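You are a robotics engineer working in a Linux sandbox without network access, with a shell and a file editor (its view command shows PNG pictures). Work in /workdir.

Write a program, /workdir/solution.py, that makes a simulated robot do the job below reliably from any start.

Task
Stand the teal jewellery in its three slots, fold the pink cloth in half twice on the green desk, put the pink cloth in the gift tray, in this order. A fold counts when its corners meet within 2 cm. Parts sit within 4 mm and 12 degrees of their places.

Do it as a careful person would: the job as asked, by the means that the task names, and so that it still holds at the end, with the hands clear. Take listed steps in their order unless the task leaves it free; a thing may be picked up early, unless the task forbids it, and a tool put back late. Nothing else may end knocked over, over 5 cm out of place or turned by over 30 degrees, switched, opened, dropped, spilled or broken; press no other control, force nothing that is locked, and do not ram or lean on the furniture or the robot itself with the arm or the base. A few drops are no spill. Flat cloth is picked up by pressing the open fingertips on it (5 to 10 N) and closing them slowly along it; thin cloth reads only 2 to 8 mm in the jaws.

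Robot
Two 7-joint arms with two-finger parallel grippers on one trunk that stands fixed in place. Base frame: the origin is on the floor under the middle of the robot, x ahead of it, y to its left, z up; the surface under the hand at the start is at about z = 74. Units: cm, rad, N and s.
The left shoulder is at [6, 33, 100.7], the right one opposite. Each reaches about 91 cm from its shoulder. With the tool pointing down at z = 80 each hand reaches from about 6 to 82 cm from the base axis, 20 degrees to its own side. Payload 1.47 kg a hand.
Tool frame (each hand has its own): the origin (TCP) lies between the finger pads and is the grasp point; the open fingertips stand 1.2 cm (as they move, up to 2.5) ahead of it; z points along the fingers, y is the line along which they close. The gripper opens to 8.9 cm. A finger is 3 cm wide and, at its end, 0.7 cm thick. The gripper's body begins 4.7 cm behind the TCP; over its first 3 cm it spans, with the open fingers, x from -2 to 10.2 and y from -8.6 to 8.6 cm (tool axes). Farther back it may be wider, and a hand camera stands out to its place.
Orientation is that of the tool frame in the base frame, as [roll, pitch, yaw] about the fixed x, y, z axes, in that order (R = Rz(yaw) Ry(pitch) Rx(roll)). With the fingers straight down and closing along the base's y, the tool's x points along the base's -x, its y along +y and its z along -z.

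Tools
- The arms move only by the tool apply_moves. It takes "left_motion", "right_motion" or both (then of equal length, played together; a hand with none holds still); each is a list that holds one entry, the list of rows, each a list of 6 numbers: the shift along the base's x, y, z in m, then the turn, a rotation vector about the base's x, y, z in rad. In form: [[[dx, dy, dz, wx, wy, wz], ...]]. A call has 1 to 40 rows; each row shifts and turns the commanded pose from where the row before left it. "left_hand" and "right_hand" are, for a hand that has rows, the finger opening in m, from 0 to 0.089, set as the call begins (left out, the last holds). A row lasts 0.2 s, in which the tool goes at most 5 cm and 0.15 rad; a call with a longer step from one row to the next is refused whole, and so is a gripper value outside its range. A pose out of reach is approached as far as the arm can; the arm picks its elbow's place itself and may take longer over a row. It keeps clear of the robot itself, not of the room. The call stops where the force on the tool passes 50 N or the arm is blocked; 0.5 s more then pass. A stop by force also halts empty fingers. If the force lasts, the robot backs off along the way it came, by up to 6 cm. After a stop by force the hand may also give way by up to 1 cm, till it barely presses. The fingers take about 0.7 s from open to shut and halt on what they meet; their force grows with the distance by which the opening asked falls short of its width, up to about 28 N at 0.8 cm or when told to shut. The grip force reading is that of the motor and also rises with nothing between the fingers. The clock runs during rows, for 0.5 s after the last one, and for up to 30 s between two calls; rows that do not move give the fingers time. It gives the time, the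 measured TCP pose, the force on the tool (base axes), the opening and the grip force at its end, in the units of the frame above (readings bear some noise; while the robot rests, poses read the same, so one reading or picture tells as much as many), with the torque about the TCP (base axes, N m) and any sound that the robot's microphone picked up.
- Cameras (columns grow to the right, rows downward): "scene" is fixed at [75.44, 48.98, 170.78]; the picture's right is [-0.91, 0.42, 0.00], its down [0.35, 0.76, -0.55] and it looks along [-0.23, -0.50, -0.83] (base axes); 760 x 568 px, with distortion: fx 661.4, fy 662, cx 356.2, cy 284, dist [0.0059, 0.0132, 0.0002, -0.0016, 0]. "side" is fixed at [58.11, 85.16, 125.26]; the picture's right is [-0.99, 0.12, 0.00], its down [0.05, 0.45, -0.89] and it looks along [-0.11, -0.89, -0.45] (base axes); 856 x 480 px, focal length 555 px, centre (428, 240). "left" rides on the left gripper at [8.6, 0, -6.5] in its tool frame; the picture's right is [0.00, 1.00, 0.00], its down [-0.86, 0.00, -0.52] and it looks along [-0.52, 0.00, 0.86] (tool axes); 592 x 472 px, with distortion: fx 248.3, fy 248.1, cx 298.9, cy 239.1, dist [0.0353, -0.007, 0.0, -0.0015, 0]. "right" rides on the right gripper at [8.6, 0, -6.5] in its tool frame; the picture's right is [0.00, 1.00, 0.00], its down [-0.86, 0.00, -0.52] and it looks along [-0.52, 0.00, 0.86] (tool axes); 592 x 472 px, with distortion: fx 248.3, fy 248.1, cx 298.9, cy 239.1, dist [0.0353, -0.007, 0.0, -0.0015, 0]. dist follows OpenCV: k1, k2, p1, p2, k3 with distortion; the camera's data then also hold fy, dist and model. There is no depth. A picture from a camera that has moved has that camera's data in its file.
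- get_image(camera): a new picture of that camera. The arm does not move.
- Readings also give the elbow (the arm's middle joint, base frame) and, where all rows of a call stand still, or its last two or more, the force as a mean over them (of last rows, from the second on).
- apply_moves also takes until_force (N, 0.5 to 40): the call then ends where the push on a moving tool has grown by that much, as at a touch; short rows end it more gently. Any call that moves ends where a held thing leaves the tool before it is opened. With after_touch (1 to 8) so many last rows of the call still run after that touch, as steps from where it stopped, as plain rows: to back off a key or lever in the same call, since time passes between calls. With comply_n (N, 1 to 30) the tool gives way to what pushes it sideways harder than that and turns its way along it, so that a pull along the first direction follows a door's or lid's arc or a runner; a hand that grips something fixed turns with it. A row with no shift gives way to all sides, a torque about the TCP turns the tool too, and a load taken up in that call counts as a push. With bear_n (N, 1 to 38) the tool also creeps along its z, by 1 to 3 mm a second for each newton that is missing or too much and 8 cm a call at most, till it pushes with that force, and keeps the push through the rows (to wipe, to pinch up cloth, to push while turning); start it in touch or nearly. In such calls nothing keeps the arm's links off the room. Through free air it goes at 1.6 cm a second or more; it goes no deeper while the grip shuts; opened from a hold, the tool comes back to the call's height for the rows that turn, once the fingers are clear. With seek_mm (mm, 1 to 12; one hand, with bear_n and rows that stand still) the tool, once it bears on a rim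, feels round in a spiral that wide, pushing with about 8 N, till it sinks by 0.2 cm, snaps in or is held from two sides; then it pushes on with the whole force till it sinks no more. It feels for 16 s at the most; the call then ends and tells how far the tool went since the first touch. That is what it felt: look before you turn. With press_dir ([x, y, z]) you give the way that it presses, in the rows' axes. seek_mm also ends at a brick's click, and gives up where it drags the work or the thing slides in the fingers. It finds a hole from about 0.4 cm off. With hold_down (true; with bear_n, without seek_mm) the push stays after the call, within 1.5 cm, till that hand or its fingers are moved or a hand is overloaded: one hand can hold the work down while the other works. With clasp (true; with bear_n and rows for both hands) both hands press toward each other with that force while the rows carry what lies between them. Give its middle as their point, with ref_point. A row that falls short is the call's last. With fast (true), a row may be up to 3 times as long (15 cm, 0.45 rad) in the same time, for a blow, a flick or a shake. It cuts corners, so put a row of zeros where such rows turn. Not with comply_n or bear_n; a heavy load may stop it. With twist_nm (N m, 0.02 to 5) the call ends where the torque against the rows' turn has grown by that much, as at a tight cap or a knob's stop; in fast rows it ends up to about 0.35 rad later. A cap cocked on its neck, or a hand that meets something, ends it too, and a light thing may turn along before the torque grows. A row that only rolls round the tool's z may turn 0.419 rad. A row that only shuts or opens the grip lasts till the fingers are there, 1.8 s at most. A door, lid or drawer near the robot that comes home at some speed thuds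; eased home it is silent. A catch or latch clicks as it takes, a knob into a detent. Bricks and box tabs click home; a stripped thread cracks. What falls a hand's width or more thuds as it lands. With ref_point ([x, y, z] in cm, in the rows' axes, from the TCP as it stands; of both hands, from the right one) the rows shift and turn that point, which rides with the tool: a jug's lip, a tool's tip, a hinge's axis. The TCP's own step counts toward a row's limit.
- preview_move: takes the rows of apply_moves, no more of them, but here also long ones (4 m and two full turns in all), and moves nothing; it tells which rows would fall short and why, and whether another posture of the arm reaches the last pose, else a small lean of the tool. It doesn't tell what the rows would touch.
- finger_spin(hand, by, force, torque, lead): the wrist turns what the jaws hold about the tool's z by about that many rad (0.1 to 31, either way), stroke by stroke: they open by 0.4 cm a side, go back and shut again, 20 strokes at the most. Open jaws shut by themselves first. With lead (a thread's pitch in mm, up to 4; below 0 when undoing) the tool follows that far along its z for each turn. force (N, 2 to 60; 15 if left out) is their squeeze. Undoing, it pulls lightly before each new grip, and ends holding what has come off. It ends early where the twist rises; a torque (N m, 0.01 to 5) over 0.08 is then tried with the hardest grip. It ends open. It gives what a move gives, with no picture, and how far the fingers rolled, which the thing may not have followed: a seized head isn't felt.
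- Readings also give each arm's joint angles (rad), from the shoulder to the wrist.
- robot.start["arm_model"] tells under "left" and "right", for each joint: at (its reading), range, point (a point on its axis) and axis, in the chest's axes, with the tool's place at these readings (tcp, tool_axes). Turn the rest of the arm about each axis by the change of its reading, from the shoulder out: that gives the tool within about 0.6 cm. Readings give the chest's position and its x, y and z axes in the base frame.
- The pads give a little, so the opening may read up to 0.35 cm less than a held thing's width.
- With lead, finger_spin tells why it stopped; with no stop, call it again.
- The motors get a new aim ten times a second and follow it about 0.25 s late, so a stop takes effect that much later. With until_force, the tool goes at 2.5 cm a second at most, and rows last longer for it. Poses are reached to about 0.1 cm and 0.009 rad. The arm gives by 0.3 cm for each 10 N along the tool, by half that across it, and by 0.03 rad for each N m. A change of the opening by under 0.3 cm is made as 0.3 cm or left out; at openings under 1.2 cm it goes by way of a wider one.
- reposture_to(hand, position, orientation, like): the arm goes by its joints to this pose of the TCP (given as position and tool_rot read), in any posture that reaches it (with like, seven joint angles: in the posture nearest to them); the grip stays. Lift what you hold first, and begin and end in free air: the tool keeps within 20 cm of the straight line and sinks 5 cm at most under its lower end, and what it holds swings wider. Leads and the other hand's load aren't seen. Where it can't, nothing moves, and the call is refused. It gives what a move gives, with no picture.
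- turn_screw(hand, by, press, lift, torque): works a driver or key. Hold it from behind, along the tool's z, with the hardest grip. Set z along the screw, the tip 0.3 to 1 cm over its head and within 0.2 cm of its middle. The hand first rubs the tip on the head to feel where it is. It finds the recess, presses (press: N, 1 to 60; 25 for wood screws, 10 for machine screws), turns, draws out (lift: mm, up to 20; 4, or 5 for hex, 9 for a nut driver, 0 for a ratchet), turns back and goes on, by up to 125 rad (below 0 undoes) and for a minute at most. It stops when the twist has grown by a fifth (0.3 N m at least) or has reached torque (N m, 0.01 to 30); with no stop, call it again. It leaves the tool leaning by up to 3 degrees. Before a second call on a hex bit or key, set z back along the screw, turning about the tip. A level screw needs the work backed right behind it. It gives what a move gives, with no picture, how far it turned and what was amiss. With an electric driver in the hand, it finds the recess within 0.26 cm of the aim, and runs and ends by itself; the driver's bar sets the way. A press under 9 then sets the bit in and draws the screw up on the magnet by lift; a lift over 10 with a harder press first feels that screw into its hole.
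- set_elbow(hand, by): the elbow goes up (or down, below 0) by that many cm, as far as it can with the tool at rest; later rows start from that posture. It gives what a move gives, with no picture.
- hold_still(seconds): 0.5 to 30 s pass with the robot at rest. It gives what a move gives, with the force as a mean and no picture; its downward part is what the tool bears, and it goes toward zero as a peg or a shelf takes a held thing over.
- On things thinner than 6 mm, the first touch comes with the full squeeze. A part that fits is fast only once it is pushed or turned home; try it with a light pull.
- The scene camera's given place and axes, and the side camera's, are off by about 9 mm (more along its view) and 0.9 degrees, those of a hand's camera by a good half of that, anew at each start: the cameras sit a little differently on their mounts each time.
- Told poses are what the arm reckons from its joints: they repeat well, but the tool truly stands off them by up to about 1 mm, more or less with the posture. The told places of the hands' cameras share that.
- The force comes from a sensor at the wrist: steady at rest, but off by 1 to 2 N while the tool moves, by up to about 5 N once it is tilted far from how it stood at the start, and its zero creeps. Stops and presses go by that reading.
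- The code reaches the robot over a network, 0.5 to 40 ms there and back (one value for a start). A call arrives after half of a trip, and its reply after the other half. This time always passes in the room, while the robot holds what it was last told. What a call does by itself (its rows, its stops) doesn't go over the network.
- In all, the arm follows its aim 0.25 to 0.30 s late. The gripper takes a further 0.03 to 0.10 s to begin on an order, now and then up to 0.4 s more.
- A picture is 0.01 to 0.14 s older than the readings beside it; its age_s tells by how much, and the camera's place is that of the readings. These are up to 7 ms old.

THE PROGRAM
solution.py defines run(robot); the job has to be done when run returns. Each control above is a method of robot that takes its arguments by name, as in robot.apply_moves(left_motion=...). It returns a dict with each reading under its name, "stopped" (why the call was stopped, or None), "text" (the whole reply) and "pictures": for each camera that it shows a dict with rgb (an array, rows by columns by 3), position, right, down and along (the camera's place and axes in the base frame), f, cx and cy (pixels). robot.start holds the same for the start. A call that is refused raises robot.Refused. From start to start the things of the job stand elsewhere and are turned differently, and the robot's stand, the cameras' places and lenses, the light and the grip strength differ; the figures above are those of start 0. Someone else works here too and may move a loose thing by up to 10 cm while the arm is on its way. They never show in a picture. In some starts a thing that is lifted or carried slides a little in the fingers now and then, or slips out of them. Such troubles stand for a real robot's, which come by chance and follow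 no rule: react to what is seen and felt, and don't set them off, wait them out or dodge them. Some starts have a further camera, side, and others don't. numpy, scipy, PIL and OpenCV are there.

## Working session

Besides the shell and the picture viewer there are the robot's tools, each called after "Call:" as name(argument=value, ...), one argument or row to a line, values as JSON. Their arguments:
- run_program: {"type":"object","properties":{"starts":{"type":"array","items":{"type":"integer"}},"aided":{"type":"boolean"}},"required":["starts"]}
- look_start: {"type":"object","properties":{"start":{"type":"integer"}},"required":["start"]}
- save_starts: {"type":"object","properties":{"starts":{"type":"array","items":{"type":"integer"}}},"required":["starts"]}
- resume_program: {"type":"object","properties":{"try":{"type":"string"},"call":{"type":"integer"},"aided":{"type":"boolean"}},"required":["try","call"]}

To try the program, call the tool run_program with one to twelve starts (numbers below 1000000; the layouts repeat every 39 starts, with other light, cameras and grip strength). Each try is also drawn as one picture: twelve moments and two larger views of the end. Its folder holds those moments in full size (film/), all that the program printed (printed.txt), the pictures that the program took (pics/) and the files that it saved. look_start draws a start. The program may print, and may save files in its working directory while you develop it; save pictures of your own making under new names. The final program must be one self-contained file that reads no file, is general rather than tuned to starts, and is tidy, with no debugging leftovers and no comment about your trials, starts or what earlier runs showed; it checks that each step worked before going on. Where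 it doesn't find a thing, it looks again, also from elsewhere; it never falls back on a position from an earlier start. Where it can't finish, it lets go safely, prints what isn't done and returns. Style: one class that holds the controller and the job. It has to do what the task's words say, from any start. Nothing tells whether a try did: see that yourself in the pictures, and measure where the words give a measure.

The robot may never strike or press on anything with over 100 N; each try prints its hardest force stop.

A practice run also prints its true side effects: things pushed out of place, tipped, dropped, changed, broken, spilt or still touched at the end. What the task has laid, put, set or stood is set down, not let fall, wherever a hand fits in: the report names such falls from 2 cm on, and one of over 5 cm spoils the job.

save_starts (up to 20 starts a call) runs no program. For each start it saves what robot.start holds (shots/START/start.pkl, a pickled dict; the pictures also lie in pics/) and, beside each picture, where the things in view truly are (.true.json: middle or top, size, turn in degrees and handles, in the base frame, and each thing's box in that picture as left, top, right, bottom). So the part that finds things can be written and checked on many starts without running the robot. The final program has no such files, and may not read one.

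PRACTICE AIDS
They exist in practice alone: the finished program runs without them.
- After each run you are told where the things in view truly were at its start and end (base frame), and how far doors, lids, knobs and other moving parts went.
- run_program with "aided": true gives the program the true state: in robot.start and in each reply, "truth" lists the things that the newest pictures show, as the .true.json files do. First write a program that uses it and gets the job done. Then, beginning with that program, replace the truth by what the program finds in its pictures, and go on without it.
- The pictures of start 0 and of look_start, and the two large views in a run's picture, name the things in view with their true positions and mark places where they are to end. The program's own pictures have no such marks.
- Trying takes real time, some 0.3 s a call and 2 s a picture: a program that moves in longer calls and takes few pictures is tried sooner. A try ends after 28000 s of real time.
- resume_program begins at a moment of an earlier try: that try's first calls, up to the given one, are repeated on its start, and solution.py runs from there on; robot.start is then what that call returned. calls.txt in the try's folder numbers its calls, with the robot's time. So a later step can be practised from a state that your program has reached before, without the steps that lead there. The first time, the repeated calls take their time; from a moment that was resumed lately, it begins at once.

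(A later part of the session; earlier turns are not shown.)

```bash
cd /workdir; ls; ls dev; wc -l dev/part_*.py; cat dev/build.py; cat dev/part_head.py
```

```text
dev
pics
runs
shots
solution.py
start0
view
__pycache__
arms.pkl
ba022.pkl
build.py
colstat.py
crop.py
job.py
kin.py
lib.py
m.py
montage.py
off.py
part_cloth.py
part_debug.py
part_head.py
part_jewel.py
part_motion.py
part_tail.py
part_vision.py
reach.py
t2.py
t3.py
t4.py
t5.py
t6.py
t_ba.py
t_geo.py
t_match.py
t_plan.py
top.py
truth.py
vis.py
    0 dev/part_cloth.py
   38 dev/part_debug.py
  154 dev/part_head.py
  421 dev/part_jewel.py
  139 dev/part_motion.py
   16 dev/part_tail.py
  242 dev/part_vision.py
 1010 total
#!/usr/bin/env python3
"""build.py final | dev [extra.py]"""
import sys,re
d='/workdir/dev/'
s=''.join(open(d+f'part_{p}.py').read() for p in('head','motion','vision','jewel','cloth','tail'))
if sys.argv[1]=='final':
    s=re.sub(r'^ *self\.note\(.*\)\n','',s,flags=re.M)
    open(d+'job_final.py','w').write(s)
else:
    s+=open(d+'part_debug.py').read()
    open(d+'job.py','w').write(s)
    for f in sys.argv[2:]: s+='\n'+open(f).read()
open('/workdir/solution.py','w').write(s)
"""Stand the jewellery in its slots, fold the cloth twice and lay it in the gift tray.

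Lengths are in cm and angles in rad, in the base frame unless said otherwise.
The pose of a thing on the desk is (x, y, yaw).
"""
import cv2
import numpy as np
from scipy.ndimage import gaussian_filter1d
from scipy.optimize import least_squares
from scipy.spatial.transform import Rotation

UP = np.array([0.0, 0.0, 1.0])

# The robot.
SIDE = {"left": 1, "right": -1}
SHOULDER = {"left": np.array([6, 33, 100.7]), "right": np.array([6, -33, 100.7])}
HOME = {"left": np.array([34, 40, 104.0]), "right": np.array([34, -38, 104.0])}
OPEN = 8.9
TIP = 2.5  # from the TCP to the tips of nearly shut fingers
FINGER = 1.5  # half of a finger's width
HAND_HULL = np.array(
    [(11.3, y, z) for y in (-2, 2) for z in (-10.3, -6.3)]
    + [(-5.5, y, z) for y in (-3, 3) for z in (-13, -8)]
    + [(5.3 * np.cos(a), 5.3 * np.sin(a), z) for a in np.arange(8) * np.pi / 4 for z in (-10, -14, -18, -22)]
)
KNUCKLES = np.array([(x, y, z) for x in (-2, 2) for y in (-1, 1) for z in (-3.5, -7.7)])
MOUNT_SPREAD = np.array([0.35, 0.35, 0.7, 0.006, 0.006, 0.006])

# The things, each in its own frame but with heights above the floor.
DESK_Z, REST_Z, INSERT_Z, RIM_Z = 74.0, 76.0, 76.42, 76.8
DESK_HALF, REST_HALF, TRAY_HALF = (25.0, 44.7), (10.5, 3.0), (10.3, 14.0)
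SLOT_Y = 9.95
PIECES = {
    "pendant": dict(radius=2.0, width=0.7, stand=(7.4, 0, 76.7), slot=7.38, slot_half=(1.98, 0.41)),
    "ring": dict(radius=1.3, width=1.0, stand=(2.1, 0, 76.5), slot=2.08, slot_half=(1.29, 0.56)),
    "bangle": dict(radius=3.8, width=2.0, stand=(-5.3, 0, 78.2), slot=-5.52, slot_half=(3.35, 1.06)),
}

# Where the fingertips can take hold of a thing: its thickness there, then points with the tool's facing.
HOLDS = {
    "rest": (6.0, [((0, 0, 74.4), 0), ((0, 0, 74.4), np.pi)]),
    "tray": (0.4, [((x, y, 75.0), facing + flip) for flip in (0, np.pi)
                   for x, y, facing in ((10.1, -4, np.pi / 2), (-10.1, -4, np.pi / 2), (0, -13.8, 0))]),
}

# Outlines: centre, half size, height of a side seen from without and from within, colour step inward.
REDDER, BLUER, DARKER = np.array([1, -1, 0]), np.array([0, -1, 1]), -np.ones(3) / 3
OUTLINES = {
    "desk": [((0, 0), DESK_HALF, None, DESK_Z, -REDDER)],
    "rest": [((0, 0), REST_HALF, DESK_Z + 0.1, REST_Z, REDDER)],
    "tray": [((0, 0), TRAY_HALF, DESK_Z + 0.15, RIM_Z, BLUER)]
    + [((p["slot"], SLOT_Y), p["slot_half"], INSERT_Z, INSERT_Z, DARKER) for p in PIECES.values()],
}

# Looks from above: the height of the plane, then patches of centre, half size and colour.
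GREEN = (150, 155, 136)
LOOKS = {
    "rest": (75.5, [((0, 0), (12.5, 5), GREEN), ((0, 0), REST_HALF, (185, 148, 100))]),
    "tray": (INSERT_Z, [((0, 0), (12, 15.7), GREEN), ((0, 0), TRAY_HALF, (78, 85, 105)),
                        ((0, SLOT_Y), (9.9, 3.7), (205, 192, 170))]
             + [((p["slot"], SLOT_Y), p["slot_half"], (120, 110, 98)) for p in PIECES.values()]),
}


def unit(angle):
    return np.array([np.cos(angle), np.sin(angle), 0.0])


def heading(vector):
    return np.arctan2(vector[1], vector[0])


def wrap(angle):
    return (angle + np.pi) % (2 * np.pi) - np.pi


def turn(rotvec):
    return Rotation.from_rotvec(rotvec).as_matrix()


def at(point, z):
    return np.array([point[0], point[1], z], float)


def place(pose, points):
    """From a thing's frame to the base frame."""
    return np.asarray(points, float) @ turn(UP * pose[2]).T + at(pose, 0)


def unplace(pose, points):
    """From the base frame to a thing's frame."""
    return (np.asarray(points, float) - at(pose, 0)) @ turn(UP * pose[2])


def nearest_facing(axis, facing):
    """The facing next to the given one at which the fingers close along the axis."""
    return facing + wrap(2 * (heading(axis) + np.pi / 2 - facing)) / 2


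def gap_to_box(pose, half, points):
    """Level distance from points to the rectangle of that pose and half size."""
    return np.linalg.norm(np.maximum(np.abs(unplace(pose, points)[..., :2]) - half, 0), axis=-1)


def tool(facing, tilt=0.0, toward=None):
    """Tool axes with the camera on the side `facing` and the fingers swung by `tilt` in the direction `toward`."""
    swing = np.cross(unit(facing if toward is None else toward), UP) * tilt
    return turn(swing) @ turn(UP * facing) @ np.diag([1.0, -1, -1])


def tip_at(opening):
    """From the TCP to the fingertips, which swing back as they open."""
    return np.sqrt(5.5 ** 2 - (opening / 2 - 0.85) ** 2) - 3


def swing_and_facing(axes):
    swing = np.cross(-UP, axes[:, 2])
    size = np.linalg.norm(swing) + 1e-12
    swing *= np.arctan2(size, -axes[2, 2]) / size
    return swing, heading(turn(-swing) @ axes[:, 0])


def bearing(hand, point):
    return heading(point[:2] - SHOULDER[hand][:2])


def spare_reach(hand, position, axes):
    """How much farther the arm could stretch."""
    to_shoulder = SHOULDER[hand] - (position - 24.7 * axes[:, 2])
    along = to_shoulder @ axes[:, 2]
    return 64.8 - np.hypot(np.linalg.norm(to_shoulder - along * axes[:, 2]) - 7.6, along)


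def shades(rgb):
    """Redness, blueness and brightness, of which the first two hardly change with the light."""
    red, green, blue = np.moveaxis(np.log(np.asarray(rgb, np.float32) + 5), -1, 0)
    return np.stack([red - green, blue - green, green / 4], -1)


def grow(mask, pixels):
    disc = cv2.getStructuringElement(cv2.MORPH_ELLIPSE, (2 * abs(pixels) + 1,) * 2)
    return (cv2.dilate if pixels > 0 else cv2.erode)(mask.astype(np.uint8), disc) > 0


class Job:
    def __init__(self, robot):
        self.robot = robot
        self.now = dict(robot.start)
        self.mount = {hand: np.zeros(6) for hand in SIDE}
        self.pose = {}
        self.origin = {}
        self.seated = []
        self.todo = ["stand the jewellery in its slots", "fold the cloth twice", "put the cloth in the tray"]
```

```bash
cd /workdir; cat dev/part_motion.py
```

```text
    # ---------------------------------------------------------------- motion

    def call(self, control, **arguments):
        reply = getattr(self.robot, control)(**arguments)
        self.now.update(reply)
        return reply

    def position(self, hand):
        return np.array(self.now[hand + "_position"], float)

    def axes(self, hand):
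        return Rotation.from_euler("xyz", self.now[hand + "_tool_rot"]).as_matrix()

    def opening(self, hand):
        return self.now[hand + "_gripper_width"]

    def force(self, hand):
        return np.array(self.now[hand + "_ft_force"], float)

    def spare_room(self, position, axes, opening):
        """How far the hand stays from the wall behind the desk and from the sill that stands out of it."""
        if "desk" not in self.pose:
            return np.full(np.shape(position)[:-1], np.inf)
        hull = np.r_[HAND_HULL, KNUCKLES * [1, 6.5 + opening / 4, 1]]
        hull = position[..., None, :] + hull @ np.swapaxes(axes, -1, -2)
        wall = self.pose["desk"][0] + DESK_HALF[0] - np.interp(hull[..., 2], [89, 93], [0.3, 6.2])
        return (wall - hull[..., 0]).min(-1)

    def spare(self, hand, position, axes, opening=OPEN, rise=0.0):
        """The least that the arm's reach and the room leave over, at a pose and on the way up from it."""
        if abs(wrap(swing_and_facing(axes)[1] - bearing(hand, position))) > 2.6:
            return -np.inf
        return min(min(spare_reach(hand, p, axes), self.spare_room(p, axes, opening))
                   for p in (position, position + rise * UP))

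    def waypoints(self, hand, path):
        """A path as rows of position, swing and facing, turning so that the wrist stays within its range."""
        position, (swing, facing) = self.position(hand), swing_and_facing(self.axes(hand))
        wound = bearing(hand, position) + SIDE[hand] * self.now[hand + "_joint angles"][6]
        keys = [np.r_[position, swing, wound + wrap(facing - wound)]]
        for position, axes in path:
            if axes is None:
                keys.append(np.r_[position, keys[-1][3:]])
            else:
                swing, facing = swing_and_facing(axes)
                straight = bearing(hand, position)
                keys.append(np.r_[position, swing, straight + wrap(facing - straight)])
        return np.array(keys)

    def rows(self, paths, step, width):
        """Rows of equal number for the hands, bent away from the wall where they would come too near it."""
        keys = {hand: self.waypoints(hand, path) for hand, path in paths.items()}
        rows = {hand: [] for hand in paths}
        for leg in range(len(next(iter(paths.values())))):
            count = max(max(np.linalg.norm(k[leg + 1, :3] - k[leg, :3]) / step,
                            np.linalg.norm(k[leg + 1, 3:] - k[leg, 3:]) / 0.13) for k in keys.values())
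            count = max(int(np.ceil(count)), 1)
            while True:
                steps = {}
                for hand, k in keys.items():
                    line = np.linspace(k[leg], k[leg + 1], count + 1)
                    turns = Rotation.from_rotvec(line[:, 3:6]) * Rotation.from_rotvec(line[:, 6:] * UP)
                    first = 1 if leg == 0 else 0
                    spare = self.spare_room(line[:, :3], turns.as_matrix() * [1, -1, -1], max(self.opening(hand), width))
                    line[first:, 0] += np.minimum(spare[first:] - 0.7, 0)
                    steps[hand] = np.c_[np.diff(line[:, :3], axis=0) / 100, (turns[1:] * turns[:-1].inv()).as_rotvec()]
                if all(np.linalg.norm(s.reshape(-1, 2, 3), axis=2).max(0) @ [0, 1] < 0.148
                       and np.linalg.norm(s[:, :3], axis=1).max() < 0.049 for s in steps.values()) or count > 200:
                    break
                count += 1
            for hand in rows:
                rows[hand] += steps[hand].tolist()
        return rows

    def move(self, paths, step=4.5, width=None, **options):
        """Move hands along paths of (position, axes or None); true if nothing stopped them."""
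        rows = self.rows(paths, step, width or 0)
        for first in range(0, len(next(iter(rows.values()))), 40):
            arguments = dict(options)
            for hand in rows:
                arguments[hand + "_motion"] = [rows[hand][first:first + 40]]
                if width is not None:
                    arguments[hand + "_hand"] = width / 100
            if self.call("apply_moves", **arguments)["stopped"]:
                return False
        return True

    def go(self, hand, *path, **options):
        return self.move({hand: path}, **options)

    def shift(self, hand, by, **options):
        return self.go(hand, (self.position(hand) + by, None), **options)

    def grip(self, hands, width, rows=3, **options):
        for hand in hands:
            options.update({hand + "_motion": [[[0.0] * 6] * rows], hand + "_hand": width / 100})
        self.call("apply_moves", **options)

    def arrived(self, hand, position, within=0.5):
        return np.linalg.norm(self.position(hand) - position) < within

    def travel(self, goals, height=None, **options):
        """Bring hands to (position, axes) by way of a safe height, or of the higher end."""
        paths = {}
        for hand, (position, axes) in goals.items():
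            here = self.position(hand)
            floor = max(here[2], position[2]) if height is None else height
            paths[hand] = [(at(here, max(here[2], min(floor, 90))), None),
                           (at(position, max(position[2], min(floor, 90))), axes), (position, axes)]
        self.move(paths, **options)
        return all(self.arrived(hand, goal[0]) for hand, goal in goals.items())

    def unwind(self, hand, position, axes):
        """Go by the joints to a pose in free air, in the posture with the elbow up and no twist in the arm."""
        straight, side = bearing(hand, position), SIDE[hand]
        like = [-side * straight, 0, 0, 2, 0, 1, side * wrap(swing_and_facing(axes)[1] - straight)]
        try:
            self.call("reposture_to", hand=hand, position=position.tolist(), like=like,
                      orientation=Rotation.from_matrix(axes).as_euler("xyz").tolist())
        except self.robot.Refused:
            self.go(hand, (position, axes))

    def twisted(self, hand):
        joints = self.now[hand + "_joint angles"]
        return abs(joints[2]) > 0.8 or abs(joints[4]) > 1.5 or joints[5] < 0

    def go_home(self, *hands):
        self.travel({hand: (HOME[hand], tool(0)) for hand in hands})
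        for hand in hands:
            if self.twisted(hand) or not self.arrived(hand, HOME[hand]):
                self.unwind(hand, HOME[hand], tool(0))

    def viewpoint(self, hand, target, facing, distance):
        """A pose whose fingers point at the target from that distance, as upright as reach and room allow."""
        toward = bearing(hand, target)
        options = [tool(facing, tilt, toward) for tilt in np.radians(np.arange(0, 51, 5))]
        axes = max(options, key=lambda a: min(self.spare(hand, target - distance * a[:, 2], a), 2.5))
        return target - distance * axes[:, 2], axes
```

```bash
cd /workdir; cat dev/part_vision.py
```

```text
    # -------------------------------------------------------------- pictures

    def picture(self, hand):
        return self.view(hand, self.call("get_image", camera=hand)["pictures"][hand])

    def view(self, hand, shot):
        """A hand camera's picture with its lens, its colour masks and the part that the fingers leave free."""
        rgb = np.asarray(shot["rgb"], np.float32)
        red, blue, _ = np.moveaxis(shades(cv2.GaussianBlur(rgb, (0, 0), 0.8)), -1, 0)
        view = dict(hand=hand, rgb=rgb, position=np.array(shot["position"]), lens=shot.get("dist", np.zeros(5)),
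                    axes=Rotation.from_matrix([shot["right"], shot["down"], shot["along"]]).as_matrix(),
                    focal=np.array([shot["f"], shot.get("fy", shot["f"])]), centre=np.array([shot["cx"], shot["cy"]]),
                    teal=red < -0.3, pink=(red > 0.2) & (red + 2 * blue > 0.15),
                    green=(abs(red + 0.06) < 0.15) & (abs(blue + 0.14) < 0.14) & (rgb[..., 1] > 50))
        free = np.zeros(rgb.shape[:2], np.uint8)
        free[1:int(0.85 * len(free)), 1:-1] = 1
        gap = self.opening(hand) / 2
        tip = tip_at(2 * gap) + 0.55
        finger = [(gap - 0.5, tip), (gap + 1.3, tip), (gap - 0.5, -5), (gap / 2 + 7, -5), (gap / 2 + 5, -2.5)]
        for side in (-1, 1):
            hull = np.array([(x, side * y, z) for x in (-2, 2) for y, z in finger])
            pixels = self.project(view, self.position(hand) + hull @ self.axes(hand).T)
            cv2.fillConvexPoly(free, cv2.convexHull(pixels[pixels[:, 1] > 0].astype(np.int32)), 0)
        view["free"] = free > 0
        view["bare"] = view["free"] & ~grow(view["teal"] | view["pink"], 2)
        return view

    def camera(self, view, mount=None):
        """Place and axes of the camera, corrected for how it sits on its mount."""
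        mount = self.mount[view["hand"]] if mount is None else mount
        return view["position"] + mount[:3] @ view["axes"], turn(mount[3:]).T @ view["axes"]

    def project(self, view, points, mount=None):
        eye, axes = self.camera(view, mount)
        local = (points - eye) @ axes.T
        x, y = np.moveaxis(local[..., :2] / np.maximum(local[..., 2:], 1e-3), -1, 0)
        k1, k2, p1, p2, k3 = view["lens"]
        r = np.minimum(x * x + y * y, 3)
        gain = 1 + r * (k1 + r * (k2 + r * k3))
        bent = np.stack([x * gain + 2 * p1 * x * y + p2 * (r + 2 * x * x),
                         y * gain + 2 * p2 * x * y + p1 * (r + 2 * y * y)], -1)
        return np.where((r < 3)[..., None], bent * view["focal"] + view["centre"], -999)

    @staticmethod
    def sample(image, pixels):
        """Colours or mask values at a two-dimensional array of pixel positions."""
        values = cv2.remap(image.astype(np.float32), pixels.astype(np.float32), None, cv2.INTER_LINEAR)
        return values > 0.5 if image.dtype == bool else values

    def from_above(self, view, low, high, cell, z, *layers):
        """A grid of points at height z, and layers of the picture as they look there."""
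        xs, ys = np.arange(low[0], high[0], cell), np.arange(low[1], high[1], cell)
        grid = np.stack(np.meshgrid(xs, ys, [z], indexing="ij"), -1)[:, :, 0]
        pixels = self.project(view, grid)
        return [grid] + [self.sample(view[layer], pixels) for layer in layers]

    def on_desk(self, points, margin=0.0):
        return (np.abs(unplace(self.pose["desk"], points)[..., :2]) < np.array(DESK_HALF) - margin).all(-1)

    def match(self, view, name, centre, span, yaws, cell):
        """The pose near `centre` at which the thing's looks correlate best with the picture, and how well."""
        z, patches = LOOKS[name]
        radius = np.hypot(*patches[0][1])
        low, high = centre[:2] - span - radius, centre[:2] + span + radius
        grid, rgb, seen = self.from_above(view, low, high, cell, z, "rgb", "bare")
        seen = (seen & self.on_desk(grid)).astype(np.float32)
        image = shades(rgb) * seen[..., None]
        half = int(radius / cell)
        window = grid[:2 * half + 1, :2 * half + 1] - grid[half, half]

        def slide(layer, stencil):
            return cv2.matchTemplate(np.ascontiguousarray(layer), stencil.astype(np.float32), cv2.TM_CCORR)

        best = (None, -1.0)
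        for yaw in yaws:
            local = (window @ turn(UP * yaw))[..., :2]
            looks, inside = np.zeros(window.shape), np.zeros(window.shape[:2])
            for middle, size, colour in patches:
                patch = (np.abs(local - middle) < size).all(-1)
                looks[patch], inside[patch] = shades(colour), 1
            count = slide(seen, inside) + 1
            image_sum = np.array([slide(image[..., k], inside) for k in range(3)])
            looks_sum = np.array([slide(seen, looks[..., k]) for k in range(3)])
            shared = slide(image, looks) - (image_sum * looks_sum).sum(0) / count
            image_spread = slide((image ** 2).sum(-1), inside) - (image_sum ** 2).sum(0) / count
            looks_spread = slide(seen, (looks ** 2).sum(-1)) - (looks_sum ** 2).sum(0) / count
            spread = np.sqrt(np.abs(np.maximum(image_spread, looks_spread / 4) * looks_spread)) + 1e-2
            score = shared / spread * np.minimum(count / inside.sum() / 0.6, 1)
            i, j = np.unravel_index(np.argmax(score), score.shape)
            if score[i, j] > best[1]:
                best = (np.r_[grid[i + half, j + half, :2], yaw], score[i, j])
        return best

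    def edges(self, view, name, pose, reach):
        """Where the picture shows the points of a thing's outline, looked for within `reach` of that pose."""
        eye = unplace(pose, self.camera(view)[0])
        model = []
        for middle, half, z_without, z_within, step in OUTLINES[name]:
            for k in range(4):
                out, along = unit(k * np.pi / 2), unit((k + 1) * np.pi / 2)
                depth, length = half[k % 2], half[1 - k % 2]
                z = z_without if (eye - at(middle, 0)) @ out > depth else z_within
                if z is not None:
                    offsets = np.linspace(-0.85, 0.85, int(np.clip(4 * length, 1, 24)) + 2)[1:-1] * length
                    model += [np.r_[at(middle, z) + depth * out + o * along, out, step, depth] for o in offsets]
        local, out, step, depth = np.split(np.array(model), [3, 6, 9], axis=1)
        points, out = place(pose, local), out @ turn(UP * pose[2]).T
        pixels = self.project(view, points)
        along = self.project(view, points + 0.05 * np.cross(UP, out)) - pixels
        along /= np.linalg.norm(along, axis=1, keepdims=True) + 1e-9
        across = along[:, ::-1] * [-1, 1]
        scale = (across * (self.project(view, points + 0.05 * out) - pixels)).sum(1, keepdims=True) / 0.05
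        across *= np.sign(scale)
        offsets = np.arange(-24, 24.1, 0.5)
        near = np.abs(offsets) <= np.maximum(np.minimum(reach, depth) * np.abs(scale), 2)
        scan = pixels[:, None] + offsets[:, None] * across[:, None]
        colours = np.mean([self.sample(view["rgb"], scan + k * along[:, None]) for k in (-1.5, -0.5, 0.5, 1.5)], 0)
        slope = -2 * gaussian_filter1d((colours * step[:, None]).sum(-1), 1.6, axis=1, order=1)
        peak = np.argmax(np.where(near, slope, -np.inf), 1).clip(1, len(offsets) - 2)
        before, top, after = (slope[np.arange(len(peak)), peak + k] for k in (-1, 0, 1))
        offset = offsets[peak] + 0.25 * (before - after) / np.minimum(before - 2 * top + after, -1e-6)
        visible = (self.sample(view["bare"], scan) | ~near).all(1)
        found = visible & (top > 2) & (top >= before) & (top >= after)
        return dict(view=view, name=name, local=local[found], across=across[found], visible=visible.sum(),
                    pixels=(pixels + offset[:, None] * across)[found])

    def misfit(self, edges, pose, mount=None):
        pixels = self.project(edges["view"], place(pose, edges["local"]), mount)
        return ((pixels - edges["pixels"]) * edges["across"]).sum(1)

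    def fit(self, view, name, pose, reaches=(0.8, 0.4, 0.2), share=0.55):
        """The thing's pose from its edges in one picture, or None if too few of them agree."""
        for reach in reaches:
            edges, start = self.edges(view, name, pose, reach), pose
            if len(edges["local"]) < 12:
                return None
            pose = least_squares(lambda p: np.r_[self.misfit(edges, p), (p - start) * [1, 1, 10]], start,
                                 loss="cauchy").x
        return pose if (np.abs(self.misfit(edges, pose)) < 1.5).sum() > share * edges["visible"] else None

    def search(self, view, name):
        """The thing's pose anywhere on the desk, or None."""
        yaws = np.radians(np.arange(0, 360 if name == "tray" else 180, 6))
        pose, score = self.match(view, name, self.pose["desk"], np.array(DESK_HALF), yaws, 0.5)
        if score < 0.6:
            return None
        pose = self.match(view, name, pose, 1.5, pose[2] + np.radians([-4, -2, 0, 2, 4]), 0.25)[0]
        pose = self.fit(view, name, pose, share=0.3)
        if pose is not None and name == "rest":
            flipped = pose + [0, 0, np.pi]
            if name in self.pose:
                return pose if np.cos(pose[2] - self.pose[name][2]) > 0 else flipped
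            return max(pose, flipped, key=lambda p: sum(self.likeness(view, n, *self.stand(n, p)) for n in PIECES))
        return pose

    def find_desk(self, views):
        """The desk's pose, from where its front part parts green from the rest best, then from its edges."""
        cell, border, votes = 0.5, 12, 0
        for view in views:
            grid, green, bare = self.from_above(view, (8, -95), (95, 75), cell, DESK_Z, "green", "bare")
            votes = votes + np.where(green, 1.0, -1.0) * bare
        front = np.ones((2 * border, int(2 * DESK_HALF[1] / cell)), np.float32)
        stencil = np.pad(front, ((border, 0), (border, border)), constant_values=-1)
        score = cv2.matchTemplate(np.sign(votes).astype(np.float32), stencil, cv2.TM_CCORR)
        i, j = np.unravel_index(np.argmax(score), score.shape)
        pose = np.r_[grid[i + border, j + border, :2] + DESK_HALF, 0]
        fits = [self.fit(view, "desk", pose, (2, 0.8, 0.4), 0.3) for view in views]
        fits = [fit for fit in fits if fit is not None]
        return np.mean(fits, 0) if fits else None

    def calibrate(self, views):
        """Fit the camera mounts and the poses of desk, rest and tray to all pictures together."""
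        names, sightings = list(OUTLINES), []
        for view in views:
            for name in names:
                pose = self.pose[name]
                if name != "desk":
                    pose, score = self.match(view, name, pose, 2.5, pose[2] + np.radians([-2, 0, 2]), 0.25)
                    if score < 0.55:
                        continue
                pose = self.fit(view, name, pose, (2, 0.8, 0.4) if name == "desk" else (0.8, 0.4, 0.2), 0.3)
                if pose is not None:
                    sightings.append(self.edges(view, name, pose, 0.25))

        def unpack(x):
            return dict(zip(SIDE, x[:12].reshape(2, 6))), dict(zip(names, x[12:].reshape(-1, 3)))

        def misfits(x):
            mounts, poses = unpack(x)
            return np.concatenate([mount / MOUNT_SPREAD for mount in mounts.values()]
                                  + [self.misfit(e, poses[e["name"]], mounts[e["view"]["hand"]]) for e in sightings])

        x = np.concatenate([*self.mount.values(), *(self.pose[name] for name in names)])
        for loss in ("soft_l1", "cauchy"):
            x = least_squares(misfits, x, loss=loss, f_scale=0.8, x_scale="jac", max_nfev=40).x
            self.mount, self.pose = unpack(x)
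            sightings = [self.edges(e["view"], e["name"], self.pose[e["name"]], 0.25) for e in sightings]

    def overview(self, hand, y):
        return np.array([self.pose["desk"][0] - 15, y, 104.5]), tool(0, np.radians(25))

    def locate(self, name, hand):
        """Find the rest or the tray anew: from above its last place, then from across the desk."""
        middle = self.pose["desk"][1]
        poses = [self.overview(hand, middle + SIDE[hand] * y) for y in (20, 5, 32)]
        if name in self.pose:
            target = at(self.pose[name], DESK_Z)
            poses.insert(0, self.viewpoint(hand, target, bearing(hand, target), 24))
        for goal in poses:
            self.travel({hand: goal})
            pose = self.search(self.picture(hand), name)
            if pose is not None:
                self.pose[name] = pose
                return
        raise RuntimeError(f"the {name} was not found")

    def survey(self):
        """Find the desk, the rest and the tray, and learn how the hand cameras sit on their mounts."""
        views = [self.view(hand, self.now["pictures"][hand]) for hand in SIDE]
        for hand in SIDE:
            self.unwind(hand, np.array([36, 22 * SIDE[hand], 105.0]), tool(0, np.radians(20)))
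            views.append(self.picture(hand))
        desk = self.find_desk(views)
        if desk is None:
            raise RuntimeError("the desk was not found")
        self.pose["desk"] = desk
        things = {"left": "rest", "right": "tray"}
        self.travel({hand: self.overview(hand, desk[1] + 22 * SIDE[hand]) for hand in SIDE})
        for hand, name in things.items():
            views.append(self.picture(hand))
            pose = self.search(views[-1], name)
            if pose is None:
                self.locate(name, hand)
            else:
                self.pose[name] = pose
        for facing in (-1.3, 1.3):
            self.travel({hand: self.viewpoint(hand, at(self.pose[name], REST_Z), facing, 17)
                         for hand, name in things.items()})
            views += [self.picture(hand) for hand in SIDE]
        self.calibrate(views)
        self.origin = dict(self.pose)
```

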